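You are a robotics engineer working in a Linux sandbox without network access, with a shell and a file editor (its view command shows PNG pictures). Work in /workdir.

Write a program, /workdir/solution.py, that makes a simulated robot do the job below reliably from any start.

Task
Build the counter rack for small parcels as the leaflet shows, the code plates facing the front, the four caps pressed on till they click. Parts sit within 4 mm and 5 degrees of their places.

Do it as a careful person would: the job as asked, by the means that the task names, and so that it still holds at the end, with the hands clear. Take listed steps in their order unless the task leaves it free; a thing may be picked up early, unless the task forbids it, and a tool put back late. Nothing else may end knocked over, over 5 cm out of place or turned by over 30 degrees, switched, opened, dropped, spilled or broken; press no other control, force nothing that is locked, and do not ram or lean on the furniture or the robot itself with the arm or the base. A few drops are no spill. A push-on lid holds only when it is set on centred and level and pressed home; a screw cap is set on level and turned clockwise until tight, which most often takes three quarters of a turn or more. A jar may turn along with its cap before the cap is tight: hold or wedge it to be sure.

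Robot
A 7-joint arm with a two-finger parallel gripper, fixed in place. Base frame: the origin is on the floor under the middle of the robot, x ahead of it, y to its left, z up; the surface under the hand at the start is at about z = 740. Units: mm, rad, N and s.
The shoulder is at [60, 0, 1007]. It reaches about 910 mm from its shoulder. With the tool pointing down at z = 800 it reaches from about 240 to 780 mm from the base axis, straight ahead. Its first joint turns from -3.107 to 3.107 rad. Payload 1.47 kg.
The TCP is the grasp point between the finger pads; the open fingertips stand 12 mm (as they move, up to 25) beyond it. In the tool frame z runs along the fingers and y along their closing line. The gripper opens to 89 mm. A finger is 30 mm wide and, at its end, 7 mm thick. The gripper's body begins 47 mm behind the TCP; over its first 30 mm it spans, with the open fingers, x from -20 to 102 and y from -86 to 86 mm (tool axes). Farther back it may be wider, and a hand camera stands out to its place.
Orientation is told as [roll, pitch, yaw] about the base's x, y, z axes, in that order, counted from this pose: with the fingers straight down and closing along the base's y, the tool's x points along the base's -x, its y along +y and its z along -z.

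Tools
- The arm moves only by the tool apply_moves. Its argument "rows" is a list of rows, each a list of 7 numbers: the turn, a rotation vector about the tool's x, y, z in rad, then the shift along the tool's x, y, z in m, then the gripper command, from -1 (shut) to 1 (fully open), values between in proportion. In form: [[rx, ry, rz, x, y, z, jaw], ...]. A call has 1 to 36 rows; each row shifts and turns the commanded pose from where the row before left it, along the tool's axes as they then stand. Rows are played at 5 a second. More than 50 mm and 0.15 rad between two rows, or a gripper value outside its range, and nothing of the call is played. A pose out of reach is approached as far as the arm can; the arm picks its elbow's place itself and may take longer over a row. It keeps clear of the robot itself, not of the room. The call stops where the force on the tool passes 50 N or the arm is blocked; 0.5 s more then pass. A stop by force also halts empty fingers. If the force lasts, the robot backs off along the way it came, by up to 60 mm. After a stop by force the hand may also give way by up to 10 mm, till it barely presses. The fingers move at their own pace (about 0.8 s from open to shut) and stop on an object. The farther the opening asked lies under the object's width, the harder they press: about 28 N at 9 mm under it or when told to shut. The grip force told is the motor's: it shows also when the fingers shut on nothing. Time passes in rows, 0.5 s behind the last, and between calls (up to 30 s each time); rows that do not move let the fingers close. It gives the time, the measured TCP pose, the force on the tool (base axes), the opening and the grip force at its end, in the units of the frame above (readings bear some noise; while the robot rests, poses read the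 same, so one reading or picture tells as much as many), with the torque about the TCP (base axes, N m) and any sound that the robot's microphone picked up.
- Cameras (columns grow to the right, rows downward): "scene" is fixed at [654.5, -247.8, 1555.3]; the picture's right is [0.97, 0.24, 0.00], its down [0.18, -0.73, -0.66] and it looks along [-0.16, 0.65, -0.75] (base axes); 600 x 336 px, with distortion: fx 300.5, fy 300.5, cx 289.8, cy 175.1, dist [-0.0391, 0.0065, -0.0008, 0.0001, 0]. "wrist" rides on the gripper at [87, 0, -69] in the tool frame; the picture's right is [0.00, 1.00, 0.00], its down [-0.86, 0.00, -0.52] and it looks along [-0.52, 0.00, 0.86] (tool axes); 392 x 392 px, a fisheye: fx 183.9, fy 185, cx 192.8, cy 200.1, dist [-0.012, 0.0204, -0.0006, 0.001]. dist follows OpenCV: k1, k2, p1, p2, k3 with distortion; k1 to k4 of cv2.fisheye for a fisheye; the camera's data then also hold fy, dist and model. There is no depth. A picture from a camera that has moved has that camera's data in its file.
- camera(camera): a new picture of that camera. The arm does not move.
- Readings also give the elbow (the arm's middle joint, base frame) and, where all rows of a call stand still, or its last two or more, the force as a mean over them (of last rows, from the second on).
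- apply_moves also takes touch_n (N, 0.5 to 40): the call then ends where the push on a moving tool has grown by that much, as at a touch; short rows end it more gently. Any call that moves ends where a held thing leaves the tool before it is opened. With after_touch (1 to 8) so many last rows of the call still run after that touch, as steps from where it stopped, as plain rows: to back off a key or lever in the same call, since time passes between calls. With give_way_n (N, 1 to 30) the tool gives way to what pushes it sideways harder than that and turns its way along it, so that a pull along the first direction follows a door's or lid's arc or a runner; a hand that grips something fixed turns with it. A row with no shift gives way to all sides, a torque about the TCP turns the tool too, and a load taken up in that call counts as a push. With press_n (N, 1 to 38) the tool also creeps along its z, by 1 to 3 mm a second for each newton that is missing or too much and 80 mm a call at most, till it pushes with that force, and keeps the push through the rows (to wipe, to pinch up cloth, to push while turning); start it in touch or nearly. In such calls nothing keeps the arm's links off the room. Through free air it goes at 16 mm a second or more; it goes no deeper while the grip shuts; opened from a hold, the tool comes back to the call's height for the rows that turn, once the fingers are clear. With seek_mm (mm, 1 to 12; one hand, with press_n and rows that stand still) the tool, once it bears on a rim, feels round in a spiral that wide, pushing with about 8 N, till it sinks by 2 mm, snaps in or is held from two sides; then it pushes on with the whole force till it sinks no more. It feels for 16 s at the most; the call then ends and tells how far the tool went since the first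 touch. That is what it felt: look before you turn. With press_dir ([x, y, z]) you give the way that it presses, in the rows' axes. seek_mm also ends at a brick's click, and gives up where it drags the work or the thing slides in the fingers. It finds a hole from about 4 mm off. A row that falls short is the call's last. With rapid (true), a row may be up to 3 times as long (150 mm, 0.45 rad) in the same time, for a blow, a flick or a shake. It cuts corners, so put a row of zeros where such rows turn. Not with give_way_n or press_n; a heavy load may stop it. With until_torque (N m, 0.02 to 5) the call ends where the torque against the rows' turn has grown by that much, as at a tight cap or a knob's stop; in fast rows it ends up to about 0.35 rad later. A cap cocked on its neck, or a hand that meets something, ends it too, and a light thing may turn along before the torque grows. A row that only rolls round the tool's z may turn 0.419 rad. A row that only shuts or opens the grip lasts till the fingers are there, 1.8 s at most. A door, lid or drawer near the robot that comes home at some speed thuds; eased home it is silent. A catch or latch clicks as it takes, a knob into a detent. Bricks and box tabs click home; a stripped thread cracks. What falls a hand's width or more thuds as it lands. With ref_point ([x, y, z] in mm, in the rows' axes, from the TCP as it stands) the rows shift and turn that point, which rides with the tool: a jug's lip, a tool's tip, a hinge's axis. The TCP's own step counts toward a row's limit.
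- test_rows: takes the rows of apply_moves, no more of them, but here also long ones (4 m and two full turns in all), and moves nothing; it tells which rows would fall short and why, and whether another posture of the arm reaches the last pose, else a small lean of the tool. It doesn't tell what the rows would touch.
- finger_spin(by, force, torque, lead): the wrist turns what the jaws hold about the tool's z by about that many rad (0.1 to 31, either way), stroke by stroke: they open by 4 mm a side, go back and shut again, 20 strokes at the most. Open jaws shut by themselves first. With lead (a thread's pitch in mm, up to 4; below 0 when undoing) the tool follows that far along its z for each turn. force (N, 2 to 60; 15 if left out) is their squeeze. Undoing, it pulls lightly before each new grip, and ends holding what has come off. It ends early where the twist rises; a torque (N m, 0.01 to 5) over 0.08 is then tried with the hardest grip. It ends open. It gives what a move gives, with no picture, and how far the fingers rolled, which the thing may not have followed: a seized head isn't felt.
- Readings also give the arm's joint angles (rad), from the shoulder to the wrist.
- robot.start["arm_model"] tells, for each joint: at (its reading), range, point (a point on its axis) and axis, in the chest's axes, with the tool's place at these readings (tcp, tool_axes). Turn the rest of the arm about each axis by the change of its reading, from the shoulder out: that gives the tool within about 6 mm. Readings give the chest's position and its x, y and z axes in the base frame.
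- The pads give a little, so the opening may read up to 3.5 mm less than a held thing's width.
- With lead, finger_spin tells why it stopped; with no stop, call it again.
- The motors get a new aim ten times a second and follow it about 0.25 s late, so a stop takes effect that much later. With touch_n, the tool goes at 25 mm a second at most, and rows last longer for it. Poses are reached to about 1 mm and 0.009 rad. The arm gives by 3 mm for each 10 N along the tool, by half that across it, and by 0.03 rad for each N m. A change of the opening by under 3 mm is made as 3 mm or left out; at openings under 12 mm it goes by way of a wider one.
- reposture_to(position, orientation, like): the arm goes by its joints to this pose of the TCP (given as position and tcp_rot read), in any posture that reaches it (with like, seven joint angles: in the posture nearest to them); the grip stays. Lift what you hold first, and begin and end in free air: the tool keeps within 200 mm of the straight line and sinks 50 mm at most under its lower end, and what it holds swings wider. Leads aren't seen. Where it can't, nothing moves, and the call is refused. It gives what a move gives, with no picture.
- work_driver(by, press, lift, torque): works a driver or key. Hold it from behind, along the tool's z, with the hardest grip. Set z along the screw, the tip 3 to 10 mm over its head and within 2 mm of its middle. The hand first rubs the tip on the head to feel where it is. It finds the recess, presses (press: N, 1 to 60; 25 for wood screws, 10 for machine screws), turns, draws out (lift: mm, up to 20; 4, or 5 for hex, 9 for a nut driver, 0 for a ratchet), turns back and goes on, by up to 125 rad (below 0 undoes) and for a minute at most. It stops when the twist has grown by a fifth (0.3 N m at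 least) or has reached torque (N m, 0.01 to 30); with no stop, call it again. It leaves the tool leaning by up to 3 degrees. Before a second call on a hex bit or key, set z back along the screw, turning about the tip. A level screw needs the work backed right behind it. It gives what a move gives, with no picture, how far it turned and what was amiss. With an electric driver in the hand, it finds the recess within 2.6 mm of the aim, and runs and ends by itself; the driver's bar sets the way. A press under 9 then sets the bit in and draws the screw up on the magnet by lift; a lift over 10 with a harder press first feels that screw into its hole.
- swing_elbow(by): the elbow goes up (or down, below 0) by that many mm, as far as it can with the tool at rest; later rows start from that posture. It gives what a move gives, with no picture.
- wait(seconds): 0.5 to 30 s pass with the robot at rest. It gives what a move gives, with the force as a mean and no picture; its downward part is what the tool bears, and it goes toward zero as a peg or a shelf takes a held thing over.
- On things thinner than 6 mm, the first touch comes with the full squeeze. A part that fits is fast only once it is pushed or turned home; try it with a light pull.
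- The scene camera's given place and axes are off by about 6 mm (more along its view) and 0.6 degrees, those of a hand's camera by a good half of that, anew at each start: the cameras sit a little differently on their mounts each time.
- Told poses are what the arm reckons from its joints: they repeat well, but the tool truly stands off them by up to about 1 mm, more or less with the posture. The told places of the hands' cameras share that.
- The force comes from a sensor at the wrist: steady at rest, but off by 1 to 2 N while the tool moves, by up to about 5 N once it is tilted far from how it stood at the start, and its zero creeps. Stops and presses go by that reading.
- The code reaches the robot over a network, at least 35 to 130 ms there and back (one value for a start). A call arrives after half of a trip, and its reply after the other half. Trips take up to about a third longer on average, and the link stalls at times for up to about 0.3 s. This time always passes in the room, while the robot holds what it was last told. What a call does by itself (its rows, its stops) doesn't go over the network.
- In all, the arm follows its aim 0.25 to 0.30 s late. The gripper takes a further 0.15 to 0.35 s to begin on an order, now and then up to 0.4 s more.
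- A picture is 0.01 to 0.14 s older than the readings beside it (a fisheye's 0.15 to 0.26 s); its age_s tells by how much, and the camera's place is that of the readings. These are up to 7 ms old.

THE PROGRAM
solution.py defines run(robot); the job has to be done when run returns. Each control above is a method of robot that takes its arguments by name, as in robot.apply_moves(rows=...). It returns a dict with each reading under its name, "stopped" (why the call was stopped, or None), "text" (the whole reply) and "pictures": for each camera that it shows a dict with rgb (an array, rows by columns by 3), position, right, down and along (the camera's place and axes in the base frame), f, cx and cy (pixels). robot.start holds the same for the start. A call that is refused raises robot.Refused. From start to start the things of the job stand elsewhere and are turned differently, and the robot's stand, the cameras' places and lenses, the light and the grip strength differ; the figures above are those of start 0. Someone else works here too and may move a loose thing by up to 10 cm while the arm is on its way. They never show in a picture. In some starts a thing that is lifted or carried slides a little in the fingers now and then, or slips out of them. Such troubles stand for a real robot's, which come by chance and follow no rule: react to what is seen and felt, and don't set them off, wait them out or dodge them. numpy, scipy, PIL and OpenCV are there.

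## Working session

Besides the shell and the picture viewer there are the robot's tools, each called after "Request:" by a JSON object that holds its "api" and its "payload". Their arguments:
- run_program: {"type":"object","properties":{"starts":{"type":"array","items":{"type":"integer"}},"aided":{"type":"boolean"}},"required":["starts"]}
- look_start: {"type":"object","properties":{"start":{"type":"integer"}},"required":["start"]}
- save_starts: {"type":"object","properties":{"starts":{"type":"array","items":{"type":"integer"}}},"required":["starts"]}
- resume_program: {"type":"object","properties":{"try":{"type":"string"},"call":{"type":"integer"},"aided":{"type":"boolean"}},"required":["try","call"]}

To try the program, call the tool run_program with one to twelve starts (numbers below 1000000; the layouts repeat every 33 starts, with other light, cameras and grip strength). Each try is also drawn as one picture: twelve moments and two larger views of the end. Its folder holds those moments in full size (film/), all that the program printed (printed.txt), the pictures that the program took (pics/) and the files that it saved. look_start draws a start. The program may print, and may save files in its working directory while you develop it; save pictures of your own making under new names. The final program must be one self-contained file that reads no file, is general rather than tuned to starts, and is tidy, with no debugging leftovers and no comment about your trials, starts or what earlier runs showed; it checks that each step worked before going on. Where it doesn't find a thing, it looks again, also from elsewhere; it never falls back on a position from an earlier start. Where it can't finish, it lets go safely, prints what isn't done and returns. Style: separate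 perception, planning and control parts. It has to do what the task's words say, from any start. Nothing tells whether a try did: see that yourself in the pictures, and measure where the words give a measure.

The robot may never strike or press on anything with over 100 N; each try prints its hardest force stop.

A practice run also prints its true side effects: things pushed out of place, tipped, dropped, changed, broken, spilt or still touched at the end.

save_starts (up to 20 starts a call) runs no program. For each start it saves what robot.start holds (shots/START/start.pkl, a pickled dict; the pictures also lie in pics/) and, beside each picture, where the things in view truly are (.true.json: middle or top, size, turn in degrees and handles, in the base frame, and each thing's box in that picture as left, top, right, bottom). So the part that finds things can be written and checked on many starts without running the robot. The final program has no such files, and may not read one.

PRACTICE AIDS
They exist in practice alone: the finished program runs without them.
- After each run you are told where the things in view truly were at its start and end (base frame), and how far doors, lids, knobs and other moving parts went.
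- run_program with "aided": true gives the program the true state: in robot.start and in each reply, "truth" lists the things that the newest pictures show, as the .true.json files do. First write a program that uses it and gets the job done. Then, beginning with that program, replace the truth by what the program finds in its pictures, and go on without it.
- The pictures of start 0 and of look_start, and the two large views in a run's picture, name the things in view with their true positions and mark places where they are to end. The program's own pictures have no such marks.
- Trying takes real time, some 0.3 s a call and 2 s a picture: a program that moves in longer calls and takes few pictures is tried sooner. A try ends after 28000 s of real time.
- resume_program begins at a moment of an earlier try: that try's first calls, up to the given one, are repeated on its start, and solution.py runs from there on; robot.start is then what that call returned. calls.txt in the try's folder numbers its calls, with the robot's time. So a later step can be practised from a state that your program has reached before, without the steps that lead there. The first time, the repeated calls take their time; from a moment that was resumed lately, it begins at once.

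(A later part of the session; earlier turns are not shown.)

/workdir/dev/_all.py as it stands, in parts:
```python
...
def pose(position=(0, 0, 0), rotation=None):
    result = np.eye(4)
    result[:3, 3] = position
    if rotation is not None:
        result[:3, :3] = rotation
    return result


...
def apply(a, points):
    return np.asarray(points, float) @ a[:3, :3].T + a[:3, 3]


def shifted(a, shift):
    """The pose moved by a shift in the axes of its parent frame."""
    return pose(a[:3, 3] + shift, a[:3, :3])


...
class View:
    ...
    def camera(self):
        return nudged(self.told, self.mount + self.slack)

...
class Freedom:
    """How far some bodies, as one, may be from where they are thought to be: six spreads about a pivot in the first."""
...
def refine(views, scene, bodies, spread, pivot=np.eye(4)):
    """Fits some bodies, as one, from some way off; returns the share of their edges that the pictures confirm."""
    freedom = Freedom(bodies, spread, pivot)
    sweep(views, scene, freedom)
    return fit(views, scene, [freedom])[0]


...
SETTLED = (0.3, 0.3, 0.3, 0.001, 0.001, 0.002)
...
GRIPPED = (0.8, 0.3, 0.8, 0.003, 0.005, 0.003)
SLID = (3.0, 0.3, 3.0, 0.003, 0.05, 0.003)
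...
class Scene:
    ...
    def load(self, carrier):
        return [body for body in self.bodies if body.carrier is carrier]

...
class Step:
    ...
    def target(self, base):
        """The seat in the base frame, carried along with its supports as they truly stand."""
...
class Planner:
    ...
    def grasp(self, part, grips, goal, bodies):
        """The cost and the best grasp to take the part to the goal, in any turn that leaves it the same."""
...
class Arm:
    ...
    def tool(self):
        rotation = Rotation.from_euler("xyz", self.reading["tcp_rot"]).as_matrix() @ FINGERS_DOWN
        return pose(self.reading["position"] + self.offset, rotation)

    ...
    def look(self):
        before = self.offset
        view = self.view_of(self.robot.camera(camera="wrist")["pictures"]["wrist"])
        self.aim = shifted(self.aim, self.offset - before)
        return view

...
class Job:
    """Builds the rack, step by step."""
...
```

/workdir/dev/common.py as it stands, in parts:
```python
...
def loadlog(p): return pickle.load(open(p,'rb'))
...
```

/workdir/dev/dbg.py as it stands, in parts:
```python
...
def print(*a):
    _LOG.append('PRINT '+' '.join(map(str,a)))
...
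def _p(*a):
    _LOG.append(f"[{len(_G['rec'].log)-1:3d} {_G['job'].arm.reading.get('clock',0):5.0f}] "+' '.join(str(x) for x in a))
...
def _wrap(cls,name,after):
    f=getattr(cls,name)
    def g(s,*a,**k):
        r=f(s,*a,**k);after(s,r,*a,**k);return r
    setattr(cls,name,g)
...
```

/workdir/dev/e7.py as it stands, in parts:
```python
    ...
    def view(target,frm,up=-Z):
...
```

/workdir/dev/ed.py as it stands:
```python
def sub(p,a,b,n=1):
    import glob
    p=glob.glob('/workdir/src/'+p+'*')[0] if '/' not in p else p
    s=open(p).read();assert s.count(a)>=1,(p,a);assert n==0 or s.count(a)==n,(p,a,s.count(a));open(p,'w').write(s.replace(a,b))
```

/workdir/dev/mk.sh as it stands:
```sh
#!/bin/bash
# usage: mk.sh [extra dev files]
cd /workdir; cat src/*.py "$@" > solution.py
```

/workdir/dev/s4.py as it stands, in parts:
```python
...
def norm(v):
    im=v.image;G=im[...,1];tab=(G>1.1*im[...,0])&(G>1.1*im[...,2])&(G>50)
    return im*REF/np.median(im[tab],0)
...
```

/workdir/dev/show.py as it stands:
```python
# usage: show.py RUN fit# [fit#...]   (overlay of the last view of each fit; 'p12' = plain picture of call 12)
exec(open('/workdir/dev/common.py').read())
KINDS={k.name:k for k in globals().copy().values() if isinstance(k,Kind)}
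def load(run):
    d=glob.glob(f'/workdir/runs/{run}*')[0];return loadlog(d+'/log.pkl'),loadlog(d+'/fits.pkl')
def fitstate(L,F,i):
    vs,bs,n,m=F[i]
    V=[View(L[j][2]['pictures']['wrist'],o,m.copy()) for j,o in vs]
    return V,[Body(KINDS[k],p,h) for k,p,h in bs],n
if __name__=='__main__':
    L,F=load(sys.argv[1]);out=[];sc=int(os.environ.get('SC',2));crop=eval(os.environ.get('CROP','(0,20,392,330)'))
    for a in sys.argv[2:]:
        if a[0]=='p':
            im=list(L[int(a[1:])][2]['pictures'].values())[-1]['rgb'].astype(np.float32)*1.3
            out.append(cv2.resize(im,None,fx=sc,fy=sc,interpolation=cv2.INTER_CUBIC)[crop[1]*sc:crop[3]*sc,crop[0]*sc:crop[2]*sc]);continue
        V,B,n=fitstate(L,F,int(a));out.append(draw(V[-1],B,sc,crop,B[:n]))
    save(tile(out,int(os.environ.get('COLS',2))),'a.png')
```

View /workdir/dev/a.png

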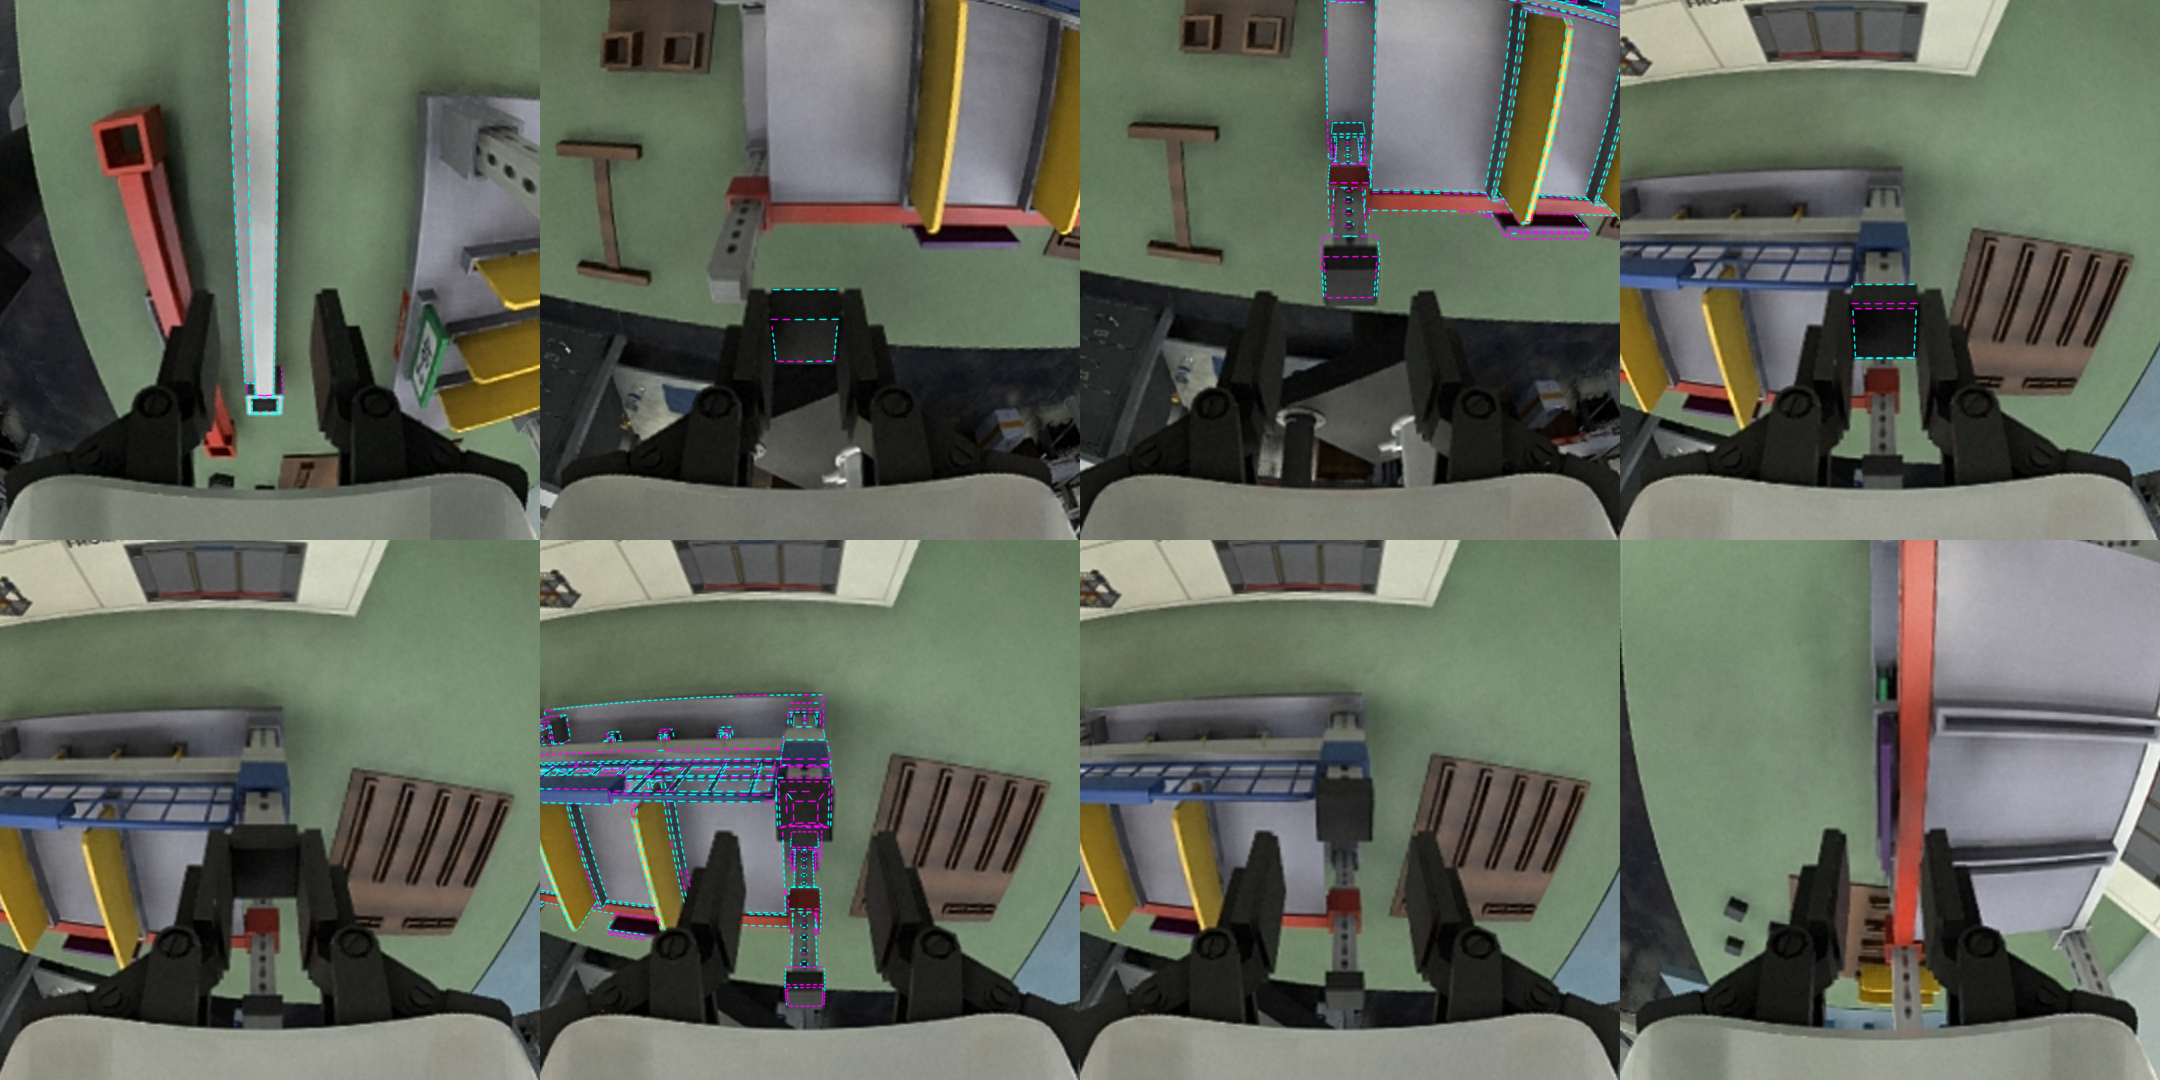

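```bash
cd /workdir; cat > dev/q.py <<'E'
exec(open('/workdir/dev/common.py').read())
L=loadlog('/workdir/runs/018_start5/log.pkl')
for i in range(131,137):
    n,kw,r=L[i]; print(i,n,r['clock'],r['position'],r['force'],r['grip_width'],r['finger_force'],r.get('heard'),'|',r['stopped'])
rows=np.array(L[133][1]['rows']);print(rows[:,3:6]*1000)
print(L[133][2]['text'])
L=loadlog('/workdir/runs/018_start4/log.pkl')
for i in list(range(56,63))+[73,74,75]:
    n,kw,r=L[i]; print(i,n,r['clock'],r['position'],r['force'],r['ft_torque'],r['grip_width'],r['finger_force'],r.get('heard'),'|',r['stopped'])
E
python dev/q.py; SC=2 COLS=3 CROP="(0,0,392,330)" python dev/show.py 018_start5 p137 p139 p141
```

```text
131 apply_moves 256.8 [341.3, 641.5, 913.4] [0.0, -0.7, 0.4] 16.0 27.7 None | None
132 apply_moves 258.2 [340.6, 642.1, 945.5] [-0.1, -0.4, -0.4] 16.0 27.9 None | None
133 apply_moves 262.0 [503.6, 460.7, 986.6] [0.3, -1.2, 0.3] 0.0 21.3 None | stopped in row 15: the held thing left the tool; the commanded pose is now the measured one
134 apply_moves 264.4 [503.9, 460.9, 986.8] [-0.3, -0.4, 0.3] 38.0 0.0 None | None
135 apply_moves 265.5 [503.9, 460.9, 986.8] [-0.1, -0.4, 0.3] 38.0 0.0 None | None
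136 apply_moves 270.1 [-55.4, 550.4, 1015.7] [-0.5, -1.8, 0.5] 88.5 0.2 None | None
[[-18.28   7.97 -14.29]
 [-18.28   7.97 -14.29]
 [-18.28   7.97 -14.29]
 [-18.28   7.97 -14.29]
 [-18.28   7.97 -14.29]
 [  0.     0.     0.  ]
 [ 13.14  20.74   3.94]
 [ 12.38  21.48   3.81]
 [ 11.59  22.2    3.68]
 [ 10.76  22.88   3.53]
 [  9.9   23.53   3.39]
 [  9.    24.15   3.23]
 [  8.07  24.74   3.07]
 [  7.11  25.28   2.91]
 [  6.12  25.79   2.74]
 [  5.1   26.26   2.56]
 [  4.05  26.68   2.38]
 [  2.98  27.06   2.2 ]
 [  1.89  27.4    2.01]
 [  0.     0.     0.  ]
 [ -2.63   0.04  14.77]
 [ -0.     0.     0.  ]
 [  0.     0.     0.  ]]
clock: 262.0
position: [503.6, 460.7, 986.6]
tcp_rot: [-0.009, 0.174, -2.366]
force: [0.3, -1.2, 0.3]
ft_torque: [0.12, 0.02, 0.03]
grip_width: 0.0
finger_force: 21.3
joint angles: [0.585, 0.454, 0.283, 1.447, -0.14, 1.084, 0.11]
elbow: [197.0, 108.1, 1248.0]
joints allow a turn about the tool's z of: [3.142, -3.491]
chest position: [-0.1, 0.1, 1007.0]
chest axes: [[1.0, 0.0002, 0.0], [-0.0002, 1.0, 0.0001], [0.0, -0.0001, 1.0]]
stopped in row 15: the held thing left the tool; the commanded pose is now the measured one
56 apply_moves 128.2 [620.1, 214.5, 794.0] [-0.4, -0.4, -0.1] [0.03, -0.04, 0.01] 24.9 0.0 None | None
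57 apply_moves 130.4 [620.9, 213.7, 793.5] [1.7, -1.7, -0.1] [-0.1, -0.08, -0.13] 3.3 25.0 None | None
58 apply_moves 131.6 [619.8, 215.0, 813.2] [0.0, 0.0, -1.2] [0.03, 0.03, -0.18] 3.3 24.4 None | None
59 apply_moves 135.5 [415.7, 404.7, 823.6] [0.0, 0.5, 2.5] [-0.02, 0.07, -0.02] 2.7 25.4 None | NoneTraceback (most recent call last):
  File "/workdir/dev/q.py", line 9, in <module>
    n,kw,r=L[i]; print(i,n,r['clock'],r['position'],r['force'],r['ft_torque'],r['grip_width'],r['finger_force'],r.get('heard'),'|',r['stopped'])
                           ~^^^^^^^^^
KeyError: 'clock'
```

View /workdir/dev/a.png

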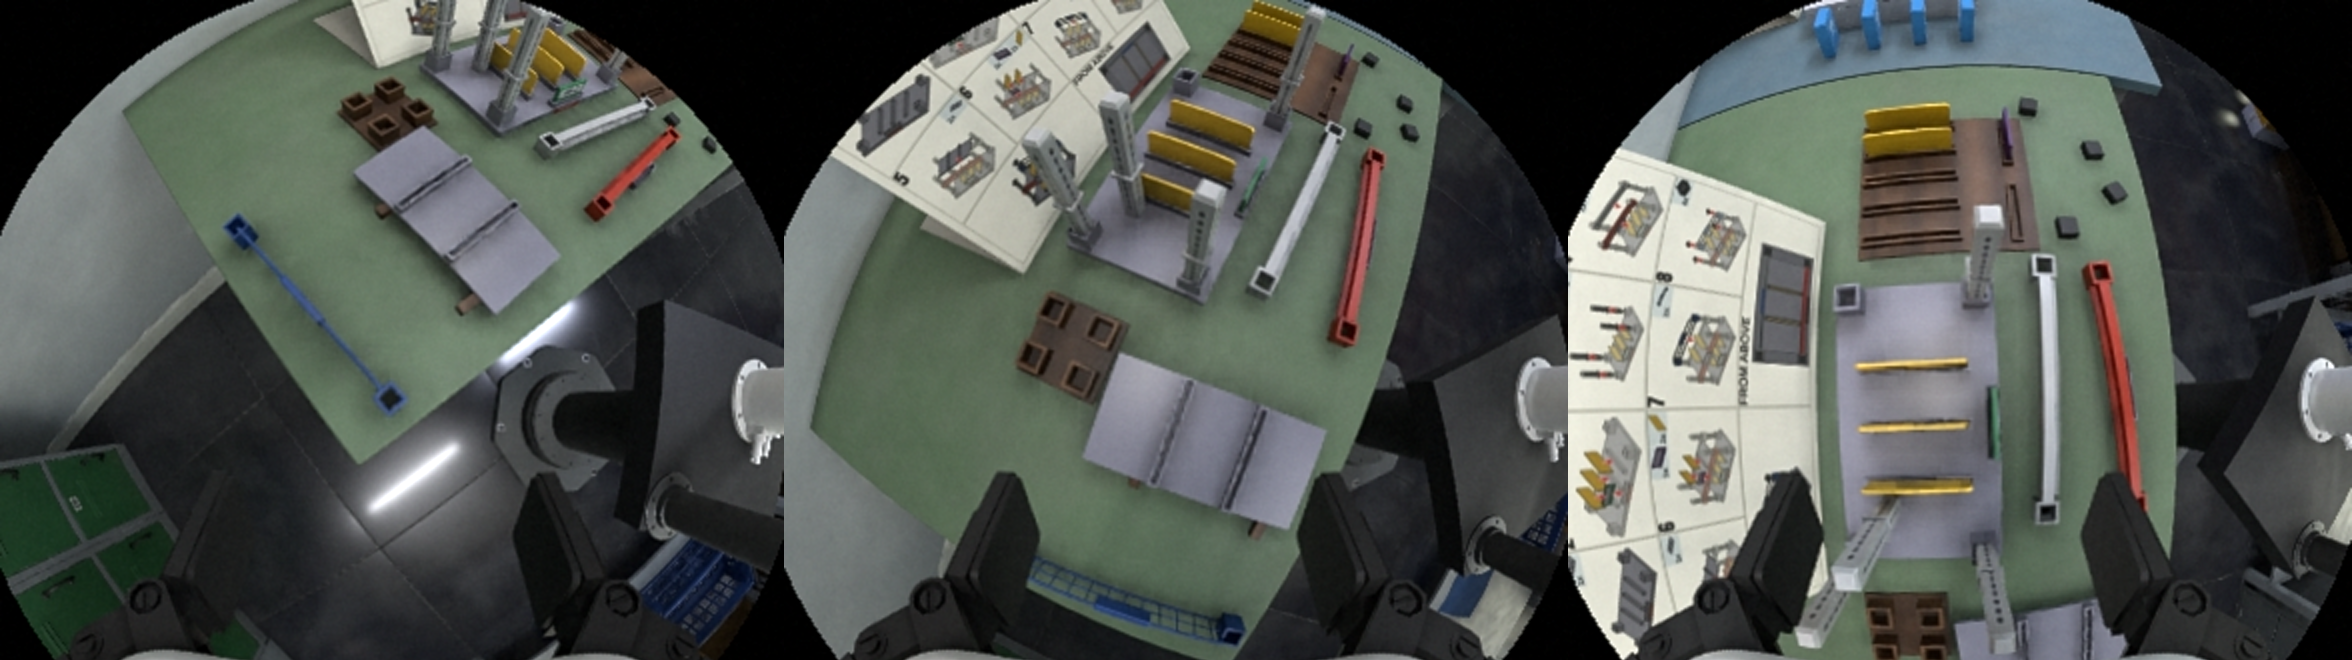

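```bash
cd /workdir; python - <<'E'
import json,glob
f=sorted(glob.glob('shots/11/pics/*scene*.true.json'))[0]
T=json.load(open(f))
T=T if isinstance(T,list) else T.get('things',T)
seen=set()
for t in T:
    if t['name'] not in seen: seen.add(t['name']);print(t)
E
nproc; free -g | head -2
```

```text
{'name': 'rack base', 'centre': [488.0, 432.0, 762.0], 'size': [284.0, 164.0, 44.0], 'yaw': -50.0, 'tilt': 0, 'foot_top_z': [740.0, 784.0], 'box': [272, 145, 357, 222]}
{'name': 'rack post', 'centre': [343.0, 644.0, 833.0], 'size': [22.0, 22.0, 175.0], 'yaw': -45.0, 'tilt': 0, 'foot_top_z': [746.0, 921.0], 'box': [286, 94, 294, 135]}
{'name': 'front beam', 'centre': [298.0, 261.0, 753.0], 'size': [274.0, 30.0, 26.0], 'yaw': -51.0, 'tilt': 0, 'foot_top_z': [740.0, 766.0], 'box': [219, 172, 251, 241]}
{'name': 'rear beam', 'centre': [395.0, 296.0, 753.0], 'size': [274.0, 25.0, 26.0], 'yaw': 130.0, 'tilt': 0, 'foot_top_z': [740.0, 766.0], 'box': [251, 173, 289, 241]}
{'name': 'shelf panel', 'centre': [121.0, 471.0, 763.0], 'size': [224.0, 111.0, 19.0], 'yaw': 144.0, 'tilt': 9, 'foot_top_z': [743.0, 784.0], 'box': [182, 131, 242, 173]}
{'name': 'wire back', 'centre': [272.0, 756.0, 766.0], 'size': [274.0, 24.0, 52.0], 'yaw': 58.0, 'tilt': 0, 'foot_top_z': [740.0, 792.0], 'box': [250, 99, 311, 134]}
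{'name': 'shelf divider', 'centre': [628.0, 277.0, 768.0], 'size': [3.0, 100.0, 46.0], 'yaw': -45.0, 'tilt': 0, 'foot_top_z': [745.0, 791.0], 'box': [329, 212, 361, 234]}
{'name': 'code plate', 'centre': [566.0, 176.0, 763.0], 'size': [64.0, 4.0, 36.0], 'yaw': -45.0, 'tilt': 0, 'foot_top_z': [745.0, 781.0], 'box': [306, 233, 319, 258]}
2
               total        used        free      shared  buff/cache   available
Mem:               3           0           3           0           0           3
```

```bash
cd /workdir; cat > dev/q.py <<'E'
import sys;sys.path.insert(0,'/workdir/dev')
from ed import sub
sub('20',"3.1, (22,))","3.1, (31, 22))")
sub('20',"across, 16, (34,))","across, 16, (48, 34))")
sub('20',"3.9, (17, 10))","3.9, (22, 16, 9))")
sub('80',"""        rack = Freedom([self.base] + self.scene.load(self.base), SETTLED)
""","""        part.pose = step.target(self.base) @ self.grasp.symmetry
        rack = Freedom([self.base] + self.scene.load(self.base), SETTLED)
""")
E
python dev/q.py
cat > dev/aid.py <<'E'

# ---- data hooks (aided) ----
_TN={'post':'rack post','divider':'shelf divider','cap':'post cap','green code plate':'code plate','purple code plate':'code plate'}
def _truth_held(s,label):
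    r=_G['rec'].log[-1][2];p=s.held
    T=[t for t in r.get('truth') or [] if t['name']==_TN.get(p.kind.name,p.kind.name)]
    if not T: return None
    mid=apply(s.arm.tool,p.middle)-s.arm.offset
    t=min(T,key=lambda t:np.linalg.norm(t['centre']-mid));d=t['centre']-mid
    _p('  TRUE',label,p.kind.name,'d(tool)',s.arm.tool[:3,:3].T@d,'tilt',t['tilt'],'foot',t['foot_top_z'][0])
    return s.arm.tool[:3,:3].T@d
def _take_after(s,r,*a,**k):
    s.arm.look();_G['d0']=_truth_held(s,'lift')
_wrap(Job,'take',_take_after)
def refine_held(view,scene,part,pivot):
    s=_G['job'];d=_truth_held(s,'align')
    _G['rec'].camera(camera='scene')
    _G.setdefault('held',[]).append((view.index,len(_G['rec'].log)-1,part.kind.name,part.pose.copy(),pivot,d))
    if d is not None and np.hypot(d[0],d[2])>3.5 and np.linalg.norm(d)<60:
        _G.setdefault('troubles',[]).append(f'SLID {part.kind.name} {d}')
        part.pose=shifted(part.pose,d*[1,0,1]);refine([view],scene,[part],SLID,pivot);return 1
    refine([view],scene,[part],GRIPPED,pivot);return 1
_run2=run
def run(robot):
    _run2(robot);_pickle.dump(_G.get('held',[]),open('held.pkl','wb'))
Job.ATTEMPTS=3
E
dev/mk.sh dev/dbg.py dev/aid.py; python -c "import solution"
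```

```text
(no output)
```

Request:
{"api": "run_program", "payload": {"starts": [1,2,3,4,5,8,9,10], "aided": true}}

```text
start 1: the program ran to its end; ended at 589 s after 332 calls; force stops 0; side effects: rack divider4 is still touched; picture: runs/019_start1/film.png
truly, at the start (base frame, mm): rack base middle [529.0, 441.0, 762.0], turned -55.0 degrees; rack post middle [378.0, 680.0, 833.0], turned -45.0 degrees; rack post middle [415.0, 643.0, 833.0], turned -45.0 degrees; rack post middle [339.0, 640.0, 833.0], turned -45.0 degrees; rack post middle [375.0, 603.0, 833.0], turned -45.0 degrees; front beam middle [362.0, 284.0, 753.0], turned 142.0 degrees; rear beam middle [363.0, 391.0, 753.0], turned 128.0 degrees; shelf panel middle [214.0, 560.0, 764.0], turned 45.0 degrees; wire back middle [143.0, 658.0, 766.0], turned 51.0 degrees; shelf divider middle [663.0, 313.0, 768.0], turned -45.0 degrees; shelf divider middle [692.0, 284.0, 768.0], turned -45.0 degrees; shelf divider middle [720.0, 256.0, 768.0], turned -45.0 degrees; shelf divider middle [748.0, 228.0, 768.0], turned -45.0 degrees; shelf divider middle [776.0, 199.0, 768.0], turned -45.0 degrees; code plate middle [602.0, 211.0, 763.0], turned -45.0 degrees; code plate middle [675.0, 138.0, 763.0], turned -45.0 degrees
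truly, at the end (base frame, mm): rack base middle [505.0, 416.0, 762.0], turned -55.0 degrees; rack post middle [627.0, 348.0, 843.0], turned -55.0 degrees; rack post middle [525.0, 277.0, 843.0], turned -55.0 degrees; rack post middle [485.0, 553.0, 843.0], turned -55.0 degrees; rack post middle [383.0, 483.0, 843.0], turned -55.0 degrees; front beam middle [452.0, 380.0, 853.0], turned -55.0 degrees; rear beam middle [556.0, 451.0, 853.0], turned 125.0 degrees; shelf panel middle [505.0, 417.0, 865.0], turned -55.0 degrees; wire back middle [143.0, 658.0, 766.0], turned 51.0 degrees; shelf divider middle [505.0, 416.0, 779.0], turned -55.0 degrees; shelf divider middle [537.0, 369.0, 779.0], turned -56.0 degrees; shelf divider middle [477.0, 458.0, 891.0], turned -55.0 degrees; shelf divider middle [348.0, 242.0, 1059.0], turned -50.0 degrees; code plate middle [444.0, 374.0, 774.0], turned -55.0 degrees; code plate middle [444.0, 375.0, 861.0], turned -55.0 degrees; post cap middle [507.0, 173.0, 747.0], turned 54.0 degrees
seated 12 calls 333 cpu 126 troubles ['the arm was stopped: fell short', 'the divider cannot be gripped where it is', 'the divider does not go into its place']

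start 2: the program ran to its end; ended at 388 s after 210 calls; force stops 1, the hardest at 54 N; side effects: none; picture: runs/019_start2/film.png
truly, at the start (base frame, mm): rack base middle [558.0, 315.0, 762.0], turned -45.0 degrees; rack post middle [414.0, 573.0, 833.0], turned -45.0 degrees; rack post middle [450.0, 537.0, 833.0], turned -45.0 degrees; rack post middle [374.0, 534.0, 833.0], turned -45.0 degrees; rack post middle [411.0, 497.0, 833.0], turned -45.0 degrees; front beam middle [370.0, 224.0, 753.0], turned -41.0 degrees; rear beam middle [445.0, 245.0, 753.0], turned 141.0 degrees; shelf panel middle [249.0, 454.0, 764.0], turned 45.0 degrees; wire back middle [225.0, 652.0, 766.0], turned -126.0 degrees; shelf divider middle [699.0, 206.0, 768.0], turned -45.0 degrees; shelf divider middle [727.0, 178.0, 768.0], turned -45.0 degrees; shelf divider middle [755.0, 150.0, 768.0], turned -45.0 degrees; shelf divider middle [783.0, 122.0, 768.0], turned -45.0 degrees; shelf divider middle [812.0, 93.0, 768.0], turned -45.0 degrees; code plate middle [637.0, 105.0, 763.0], turned -45.0 degrees; code plate middle [711.0, 32.0, 763.0], turned -45.0 degrees
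truly, at the end (base frame, mm): rack base middle [597.0, 366.0, 762.0], turned -66.0 degrees; rack post middle [705.0, 277.0, 843.0], turned -66.0 degrees; rack post middle [592.0, 227.0, 843.0], turned -66.0 degrees; rack post middle [602.0, 506.0, 843.0], turned -66.0 degrees; rack post middle [489.0, 455.0, 844.0], turned -66.0 degrees; front beam middle [370.0, 224.0, 753.0], turned -41.0 degrees; rear beam middle [653.0, 391.0, 853.0], turned 114.0 degrees; shelf panel middle [249.0, 454.0, 764.0], turned 45.0 degrees; wire back middle [225.0, 652.0, 766.0], turned -126.0 degrees; shelf divider middle [575.0, 417.0, 779.0], turned -66.0 degrees; shelf divider middle [598.0, 366.0, 779.0], turned -66.0 degrees; shelf divider middle [620.0, 317.0, 779.0], turned -66.0 degrees; shelf divider middle [783.0, 122.0, 768.0], turned -45.0 degrees; shelf divider middle [812.0, 93.0, 768.0], turned -45.0 degrees; code plate middle [529.0, 336.0, 774.0], turned -66.0 degrees; code plate middle [711.0, 32.0, 763.0], turned -45.0 degrees
EXC Trouble('the arm was stopped: stopped in row 3: the held thing left the tool; the commanded pose is now the measured one')
seated 8 calls 211 cpu 95 troubles ['the arm was stopped: fell short', 'the arm was stopped: stopped in row 33: the force on the tool passed i', 'the arm was stopped: fell short', 'the arm was stopped: stopped in row 3: the held thing left the tool; t']

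start 3: the program ran to its end; ended at 600 s after 324 calls; force stops 0; side effects: none; picture: runs/019_start3/film.png
truly, at the start (base frame, mm): rack base middle [539.0, 288.0, 762.0], turned -46.0 degrees; rack post middle [378.0, 538.0, 833.0], turned -45.0 degrees; rack post middle [415.0, 501.0, 833.0], turned -45.0 degrees; rack post middle [339.0, 499.0, 833.0], turned -45.0 degrees; rack post middle [375.0, 462.0, 833.0], turned -45.0 degrees; front beam middle [373.0, 123.0, 753.0], turned -45.0 degrees; rear beam middle [381.0, 191.0, 753.0], turned 139.0 degrees; shelf panel middle [160.0, 382.0, 761.0], turned -33.0 degrees; wire back middle [270.0, 634.0, 766.0], turned -171.0 degrees; shelf divider middle [663.0, 171.0, 768.0], turned -45.0 degrees; shelf divider middle [692.0, 143.0, 768.0], turned -45.0 degrees; shelf divider middle [720.0, 115.0, 768.0], turned -45.0 degrees; shelf divider middle [748.0, 86.0, 768.0], turned -45.0 degrees; shelf divider middle [776.0, 58.0, 768.0], turned -45.0 degrees; code plate middle [602.0, 70.0, 763.0], turned -45.0 degrees; code plate middle [675.0, -4.0, 763.0], turned -45.0 degrees
truly, at the end (base frame, mm): rack base middle [539.0, 288.0, 762.0], turned -46.0 degrees; rack post middle [670.0, 241.0, 843.0], turned -46.0 degrees; rack post middle [496.0, 420.0, 844.0], turned -46.0 degrees; rack post middle [582.0, 155.0, 843.0], turned -46.0 degrees; rack post middle [408.0, 334.0, 843.0], turned -46.0 degrees; front beam middle [493.0, 243.0, 853.0], turned -46.0 degrees; rear beam middle [583.0, 331.0, 853.0], turned 134.0 degrees; shelf panel middle [538.0, 288.0, 865.0], turned -46.0 degrees; wire back middle [270.0, 634.0, 766.0], turned -171.0 degrees; shelf divider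 middle [501.0, 328.0, 779.0], turned -46.0 degrees; shelf divider middle [689.0, 144.0, 768.0], turned -45.0 degrees; shelf divider middle [539.0, 287.0, 779.0], turned -46.0 degrees; shelf divider middle [579.0, 248.0, 779.0], turned -46.0 degrees; shelf divider middle [512.0, 315.0, 887.0], turned -46.0 degrees; code plate middle [487.0, 236.0, 774.0], turned -46.0 degrees; code plate middle [487.0, 235.0, 861.0], turned -46.0 degrees
seated 13 calls 325 cpu 140 troubles ['the divider slipped out of the fingers', 'the shelf panel slipped out of the fingers', 'SLID shelf panel [-0.4  0.2  6.4]', 'the divider is not where it was seen', 'no divider was found', 'no divider was found']

start 4: the program ran to its end; ended at 731 s after 406 calls; force stops 0; side effects: none; picture: runs/019_start4/film.png
truly, at the start (base frame, mm): rack base middle [438.0, 385.0, 762.0], turned -43.0 degrees; rack post middle [308.0, 609.0, 833.0], turned -45.0 degrees; rack post middle [344.0, 572.0, 833.0], turned -45.0 degrees; rack post middle [268.0, 569.0, 833.0], turned -45.0 degrees; rack post middle [305.0, 532.0, 833.0], turned -45.0 degrees; front beam middle [235.0, 259.0, 753.0], turned -54.0 degrees; rear beam middle [329.0, 297.0, 753.0], turned -55.0 degrees; shelf panel middle [143.0, 489.0, 764.0], turned 45.0 degrees; wire back middle [83.0, 615.0, 766.0], turned 60.0 degrees; shelf divider middle [593.0, 242.0, 768.0], turned -45.0 degrees; shelf divider middle [621.0, 214.0, 768.0], turned -45.0 degrees; shelf divider middle [649.0, 185.0, 768.0], turned -45.0 degrees; shelf divider middle [677.0, 157.0, 768.0], turned -45.0 degrees; shelf divider middle [706.0, 129.0, 768.0], turned -45.0 degrees; code plate middle [531.0, 141.0, 763.0], turned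 -45.0 degrees; code plate middle [605.0, 67.0, 763.0], turned -45.0 degrees
truly, at the end (base frame, mm): rack base middle [438.0, 385.0, 762.0], turned -43.0 degrees; rack post middle [571.0, 344.0, 843.0], turned -43.0 degrees; rack post middle [389.0, 516.0, 843.0], turned -43.0 degrees; rack post middle [486.0, 254.0, 843.0], turned -43.0 degrees; rack post middle [304.0, 425.0, 843.0], turned -43.0 degrees; front beam middle [394.0, 338.0, 853.0], turned -43.0 degrees; rear beam middle [480.0, 430.0, 853.0], turned 137.0 degrees; shelf panel middle [438.0, 385.0, 865.0], turned -43.0 degrees; wire back middle [480.0, 430.0, 892.0], turned -43.0 degrees; shelf divider middle [438.0, 384.0, 779.0], turned -43.0 degrees; shelf divider middle [478.0, 346.0, 779.0], turned -43.0 degrees; shelf divider middle [411.0, 411.0, 887.0], turned -43.0 degrees; shelf divider middle [466.0, 358.0, 887.0], turned -43.0 degrees; code plate middle [387.0, 332.0, 774.0], turned -43.0 degrees; code plate middle [388.0, 331.0, 861.0], turned -43.0 degrees; post cap middle [571.0, 344.0, 928.0], turned -43.0 degrees
seated 19 calls 407 cpu 153 troubles ['the divider is not where it was seen', 'the shelf panel slipped out of the fingers']

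start 5: the program ran to its end; ended at 532 s after 290 calls; force stops 0; side effects: none; picture: runs/019_start5/film.png
truly, at the start (base frame, mm): rack base middle [489.0, 418.0, 762.0], turned -46.0 degrees; rack post middle [343.0, 644.0, 833.0], turned -45.0 degrees; rack post middle [380.0, 607.0, 833.0], turned -45.0 degrees; rack post middle [303.0, 605.0, 833.0], turned -45.0 degrees; rack post middle [340.0, 568.0, 833.0], turned -45.0 degrees; front beam middle [353.0, 248.0, 753.0], turned -39.0 degrees; rear beam middle [416.0, 304.0, 753.0], turned 132.0 degrees; shelf panel middle [199.0, 508.0, 764.0], turned -131.0 degrees; wire back middle [66.0, 649.0, 766.0], turned -130.0 degrees; shelf divider middle [628.0, 277.0, 768.0], turned -45.0 degrees; shelf divider middle [656.0, 249.0, 768.0], turned -45.0 degrees; shelf divider middle [684.0, 221.0, 768.0], turned -45.0 degrees; shelf divider middle [713.0, 192.0, 768.0], turned -45.0 degrees; shelf divider middle [741.0, 164.0, 768.0], turned -45.0 degrees; code plate middle [566.0, 176.0, 763.0], turned -45.0 degrees; code plate middle [640.0, 103.0, 763.0], turned -45.0 degrees
truly, at the end (base frame, mm): rack base middle [489.0, 418.0, 762.0], turned -46.0 degrees; rack post middle [620.0, 371.0, 843.0], turned -46.0 degrees; rack post middle [531.0, 285.0, 843.0], turned -46.0 degrees; rack post middle [446.0, 551.0, 843.0], turned -46.0 degrees; rack post middle [357.0, 464.0, 843.0], turned -46.0 degrees; front beam middle [443.0, 373.0, 853.0], turned -46.0 degrees; rear beam middle [533.0, 460.0, 853.0], turned 134.0 degrees; shelf panel middle [490.0, 417.0, 865.0], turned 134.0 degrees; wire back middle [66.0, 649.0, 766.0], turned -130.0 degrees; shelf divider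 middle [463.0, 444.0, 887.0], turned -45.0 degrees; shelf divider middle [620.0, 324.0, 753.0], turned -45.0 degrees; code plate middle [436.0, 366.0, 774.0], turned -46.0 degrees; code plate middle [437.0, 366.0, 861.0], turned -46.0 degrees; post cap middle [512.0, 147.0, 747.0], turned -42.0 degrees; post cap middle [500.0, 59.0, 747.0], turned -18.0 degrees; post cap middle [661.0, 27.0, 747.0], turned -57.0 degrees
seated 13 calls 291 cpu 113 troubles ['the divider slipped out of the fingers', 'no divider was found', 'there is no better place for the divider']

start 8: the program ran to its end; ended at 351 s after 189 calls; force stops 0; side effects: none; picture: runs/019_start8/film.png
truly, at the start (base frame, mm): rack base middle [549.0, 387.0, 762.0], turned -43.0 degrees; rack post middle [378.0, 609.0, 833.0], turned -45.0 degrees; rack post middle [415.0, 572.0, 833.0], turned -45.0 degrees; rack post middle [339.0, 569.0, 833.0], turned -45.0 degrees; rack post middle [375.0, 532.0, 833.0], turned -45.0 degrees; front beam middle [350.0, 221.0, 753.0], turned -35.0 degrees; rear beam middle [362.0, 338.0, 753.0], turned 142.0 degrees; shelf panel middle [214.0, 489.0, 764.0], turned 45.0 degrees; wire back middle [210.0, 641.0, 766.0], turned 34.0 degrees; shelf divider middle [663.0, 242.0, 768.0], turned -45.0 degrees; shelf divider middle [692.0, 214.0, 768.0], turned -45.0 degrees; shelf divider middle [720.0, 185.0, 768.0], turned -45.0 degrees; shelf divider middle [748.0, 157.0, 768.0], turned -45.0 degrees; shelf divider middle [776.0, 129.0, 768.0], turned -45.0 degrees; code plate middle [602.0, 141.0, 763.0], turned -45.0 degrees; code plate middle [675.0, 67.0, 763.0], turned -45.0 degrees
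truly, at the end (base frame, mm): rack base middle [540.0, 376.0, 762.0], turned -43.0 degrees; rack post middle [695.0, 371.0, 751.0], turned 31.0 degrees; rack post middle [589.0, 245.0, 843.0], turned -43.0 degrees; rack post middle [491.0, 506.0, 843.0], turned -43.0 degrees; rack post middle [406.0, 415.0, 843.0], turned -43.0 degrees; front beam middle [350.0, 221.0, 753.0], turned -35.0 degrees; rear beam middle [362.0, 338.0, 753.0], turned 142.0 degrees; shelf panel middle [214.0, 489.0, 764.0], turned 45.0 degrees; wire back middle [210.0, 641.0, 766.0], turned 34.0 degrees; shelf divider middle [499.0, 414.0, 779.0], turned -43.0 degrees; shelf divider middle [539.0, 375.0, 779.0], turned -43.0 degrees; shelf divider middle [581.0, 337.0, 779.0], turned -43.0 degrees; shelf divider middle [748.0, 157.0, 768.0], turned -45.0 degrees; shelf divider middle [776.0, 129.0, 768.0], turned -45.0 degrees; code plate middle [489.0, 322.0, 774.0], turned -43.0 degrees; code plate middle [675.0, 67.0, 763.0], turned -45.0 degrees
seated 7 calls 190 cpu 90 troubles ['the post slipped out of the fingers', 'no post was found', 'no post was found']

start 9: the program ran to its end; ended at 447 s after 250 calls; force stops 0; side effects: none; picture: runs/019_start9/film.png
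truly, at the start (base frame, mm): rack base middle [501.0, 376.0, 762.0], turned -45.0 degrees; rack post middle [378.0, 609.0, 833.0], turned -45.0 degrees; rack post middle [415.0, 572.0, 833.0], turned -45.0 degrees; rack post middle [339.0, 569.0, 833.0], turned -45.0 degrees; rack post middle [375.0, 532.0, 833.0], turned -45.0 degrees; front beam middle [358.0, 199.0, 753.0], turned -62.0 degrees; rear beam middle [405.0, 280.0, 753.0], turned 135.0 degrees; shelf panel middle [214.0, 489.0, 764.0], turned 45.0 degrees; wire back middle [156.0, 605.0, 766.0], turned -131.0 degrees; shelf divider middle [663.0, 242.0, 768.0], turned -45.0 degrees; shelf divider middle [692.0, 214.0, 768.0], turned -45.0 degrees; shelf divider middle [720.0, 185.0, 768.0], turned -45.0 degrees; shelf divider middle [748.0, 157.0, 768.0], turned -45.0 degrees; shelf divider middle [776.0, 129.0, 768.0], turned -45.0 degrees; code plate middle [602.0, 141.0, 763.0], turned -45.0 degrees; code plate middle [675.0, 67.0, 763.0], turned -45.0 degrees
truly, at the end (base frame, mm): rack base middle [501.0, 376.0, 762.0], turned -45.0 degrees; rack post middle [633.0, 332.0, 843.0], turned -45.0 degrees; rack post middle [545.0, 244.0, 843.0], turned -45.0 degrees; rack post middle [456.0, 508.0, 843.0], turned -45.0 degrees; rack post middle [368.0, 421.0, 843.0], turned -45.0 degrees; front beam middle [455.0, 331.0, 853.0], turned -45.0 degrees; rear beam middle [545.0, 420.0, 853.0], turned 135.0 degrees; shelf panel middle [500.0, 375.0, 865.0], turned -45.0 degrees; wire back middle [156.0, 605.0, 766.0], turned -131.0 degrees; shelf divider middle [500.0, 376.0, 779.0], turned -45.0 degrees; shelf divider middle [541.0, 336.0, 779.0], turned -45.0 degrees; shelf divider middle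 [748.0, 157.0, 768.0], turned -45.0 degrees; shelf divider middle [776.0, 129.0, 768.0], turned -45.0 degrees; code plate middle [448.0, 324.0, 774.0], turned -45.0 degrees; code plate middle [673.0, 64.0, 763.0], turned -45.0 degrees; post cap middle [494.0, 79.0, 747.0], turned -45.0 degrees
seated 11 calls 251 cpu 84 troubles ['SLID shelf panel [-0.5  0.7  6.6]', 'the purple code plate slipped out of the fingers', 'the arm was stopped: fell short', 'no purple code plate was found']

start 10: the program ran to its end; ended at 162 s after 65 calls; force stops 0; side effects: none; picture: runs/019_start10/film.png
truly, at the start (base frame, mm): rack base middle [410.0, 427.0, 762.0], turned -33.0 degrees; rack post middle [272.0, 644.0, 833.0], turned -45.0 degrees; rack post middle [309.0, 607.0, 833.0], turned -45.0 degrees; rack post middle [233.0, 605.0, 833.0], turned -45.0 degrees; rack post middle [269.0, 568.0, 833.0], turned -45.0 degrees; front beam middle [238.0, 284.0, 753.0], turned -38.0 degrees; rear beam middle [310.0, 320.0, 753.0], turned 139.0 degrees; shelf panel middle [107.0, 525.0, 764.0], turned 45.0 degrees; wire back middle [44.0, 649.0, 766.0], turned 32.0 degrees; shelf divider middle [557.0, 277.0, 768.0], turned -45.0 degrees; shelf divider middle [585.0, 249.0, 768.0], turned -45.0 degrees; shelf divider middle [614.0, 221.0, 768.0], turned -45.0 degrees; shelf divider middle [642.0, 192.0, 768.0], turned -45.0 degrees; shelf divider middle [670.0, 164.0, 768.0], turned -45.0 degrees; code plate middle [496.0, 176.0, 763.0], turned -45.0 degrees; code plate middle [569.0, 103.0, 763.0], turned -45.0 degrees
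truly, at the end (base frame, mm): rack base middle [410.0, 427.0, 762.0], turned -33.0 degrees; rack post middle [272.0, 644.0, 833.0], turned -45.0 degrees; rack post middle [309.0, 607.0, 833.0], turned -45.0 degrees; rack post middle [233.0, 605.0, 833.0], turned -45.0 degrees; rack post middle [269.0, 568.0, 833.0], turned -45.0 degrees; front beam middle [238.0, 284.0, 753.0], turned -38.0 degrees; rear beam middle [310.0, 320.0, 753.0], turned 139.0 degrees; shelf panel middle [107.0, 525.0, 764.0], turned 45.0 degrees; wire back middle [44.0, 649.0, 766.0], turned 32.0 degrees; shelf divider middle [557.0, 277.0, 768.0], turned -45.0 degrees; shelf divider middle [585.0, 249.0, 768.0], turned -45.0 degrees; shelf divider middle [614.0, 221.0, 768.0], turned -45.0 degrees; shelf divider middle [642.0, 192.0, 768.0], turned -45.0 degrees; shelf divider middle [670.0, 164.0, 768.0], turned -45.0 degrees; code plate middle [368.0, 366.0, 774.0], turned -33.0 degrees; code plate middle [569.0, 103.0, 763.0], turned -45.0 degrees
seated 1 calls 66 cpu 65 troubles ['the divider is not where it was seen', 'the stand was not found', 'the stand was not found']
```

```bash
cd /workdir; cat > dev/q.py <<'E'
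exec(open('/workdir/dev/common.py').read())
import re
for s in (1,2,3,4,5,8,9):
    d=f'/workdir/runs/019_start{s}';print('==',s)
    L=loadlog(d+'/log.pkl')
    for l in open(d+'/log.txt'):
        m=re.search(r'TRUE.*\[(.*)\] tilt (\S+)',l)
        if m:
            v=np.array(m.group(1).split(),float)
            if np.abs(v).max()>2.6 or float(m.group(2))>2: print(l.strip()[:120])
        elif 'TROUBLE' in l: print(l.strip()[:100])
        elif 'held thing' in l:
            i=int(l[1:4]);r=L[i][2];rows=np.array(L[i][1]['rows'])
            j=max(k for k in range(i) if 'position' in L[k][2] and L[k][0]=='apply_moves')
            print('   SLIP call',i,'t',L[j][2]['clock'],'->',r['clock'],'from',L[j][2]['position'],'at',r['position'],r['stopped'][11:17],'of',len(rows),r.get('heard'),[k for k in L[i][1] if k!='rows'])
E
python dev/q.py
```

```text
== 1
[267   471] TROUBLE the arm was stopped: fell short
[278   488] TROUBLE the divider cannot be gripped where it is
[330   585] TROUBLE the divider does not go into its place
== 2
[184   310] TROUBLE the arm was stopped: fell short
[196   347] TROUBLE the arm was stopped: stopped in row 33: the force on the tool passed its limit a
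[208   386] TROUBLE the arm was stopped: fell short
   SLIP call 210 t 387.3 -> 388.4 from [651.8, 404.3, 848.9] at [587.3, 377.0, 886.1] row 3: of 14 None []
[210   388] TROUBLE the arm was stopped: stopped in row 3: the held thing left the tool; the commandTraceback (most recent call last):
  File "/workdir/dev/q.py", line 13, in <module>
    i=int(l[1:4]);r=L[i][2];rows=np.array(L[i][1]['rows'])
ValueError: invalid literal for int() with base 10: 'run'
```

```bash
cd /workdir; sed -i "s/elif 'held thing' in l:/elif 'held thing' in l and l[0]=='[':/; s/for s in (1,2,3,4,5,8,9)/for s in (3,4,5,8,9)/" dev/q.py; python dev/q.py
```

```text
== 3
   SLIP call 65 t 133.2 -> 134.8 from [690.9, 143.6, 804.8] at [658.3, 184.8, 860.0] row 5: of 15 None []
[ 65   135] TROUBLE the divider slipped out of the fingers
[229   409]   TRUE lift shelf panel d(tool) [-0.8 -0.4  0.1] tilt 6 foot 762.0
   SLIP call 230 t 409.2 -> 411.1 from [194.2, 363.0, 805.1] at [194.6, 364.1, 998.0] row 6: of 21 None []
[230   411] TROUBLE the shelf panel slipped out of the fingers
[249   453]   TRUE lift shelf panel d(tool) [ 0.4 -0.7  0.6] tilt 6 foot 761.0
[255   464]   TRUE align shelf panel d(tool) [-0.4  0.2  6.4] tilt 1 foot 864.0
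[300   542] TROUBLE the divider is not where it was seen
[311   559] TROUBLE no divider was found
[322   583] TROUBLE no divider was found
== 4
[ 41   102] TROUBLE the divider is not where it was seen
   SLIP call 222 t 395.6 -> 397.2 from [169.4, 515.5, 807.9] at [170.3, 515.4, 947.8] row 4: of 22 None []
[222   397] TROUBLE the shelf panel slipped out of the fingers
[334   605]   TRUE lift cap d(tool) [ 83.8 -44.   18.4] tilt 0 foot 740.0
[336   611]   TRUE align cap d(tool) [-351.   -69.2  202.3] tilt 0 foot 740.0
[353   639]   TRUE lift cap d(tool) [103.2 -12.4  18.4] tilt 0 foot 740.0
[355   645]   TRUE align cap d(tool) [-351.3 -195.9  201.8] tilt 0 foot 740.0
[358   648]   TRUE align cap d(tool) [-352.6 -224.2  196.4] tilt 0 foot 740.0
[372   675]   TRUE lift cap d(tool) [ 119.6 -179.4   16.7] tilt 0 foot 740.0
[374   679]   TRUE align cap d(tool) [-101.7  -69.3  204. ] tilt 0 foot 740.0
[393   708]   TRUE align cap d(tool) [ 1.   0.7 -0.7] tilt 3 foot 943.0
[396   711]   TRUE align cap d(tool) [ 0.4  0.6 -1. ] tilt 3 foot 938.0
== 5
   SLIP call 265 t 461.8 -> 465.1 from [741.1, 160.3, 807.9] at [579.0, 351.4, 1002.6] row 13 of 21 thud []
[265   465] TROUBLE the divider slipped out of the fingers
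[277   485] TROUBLE no divider was found
[288   509] TROUBLE there is no better place for the divider
== 8
[163   279]   TRUE lift post d(tool) [-4.5 -1.8 22.8] tilt 1 foot 755.0
   SLIP call 164 t 279.0 -> 284.8 from [379.8, 607.6, 932.7] at [651.9, 356.1, 950.3] row 24 of 24 None []
[164   285] TROUBLE the post slipped out of the fingers
[176   304] TROUBLE no post was found
[187   330] TROUBLE no post was found
== 9
[210   369]   TRUE align shelf panel d(tool) [-0.5  0.7  6.6] tilt 3 foot 930.0
[214   375]   TRUE align shelf panel d(tool) [ 0.5  0.2 -0.9] tilt 3 foot 867.0
   SLIP call 226 t 395.8 -> 397.2 from [675.1, 67.3, 796.9] at [674.4, 67.9, 816.9] row 3: of 3 None []
[226   397] TROUBLE the purple code plate slipped out of the fingers
[237   416] TROUBLE the arm was stopped: fell short
[248   429] TROUBLE no purple code plate was found
```

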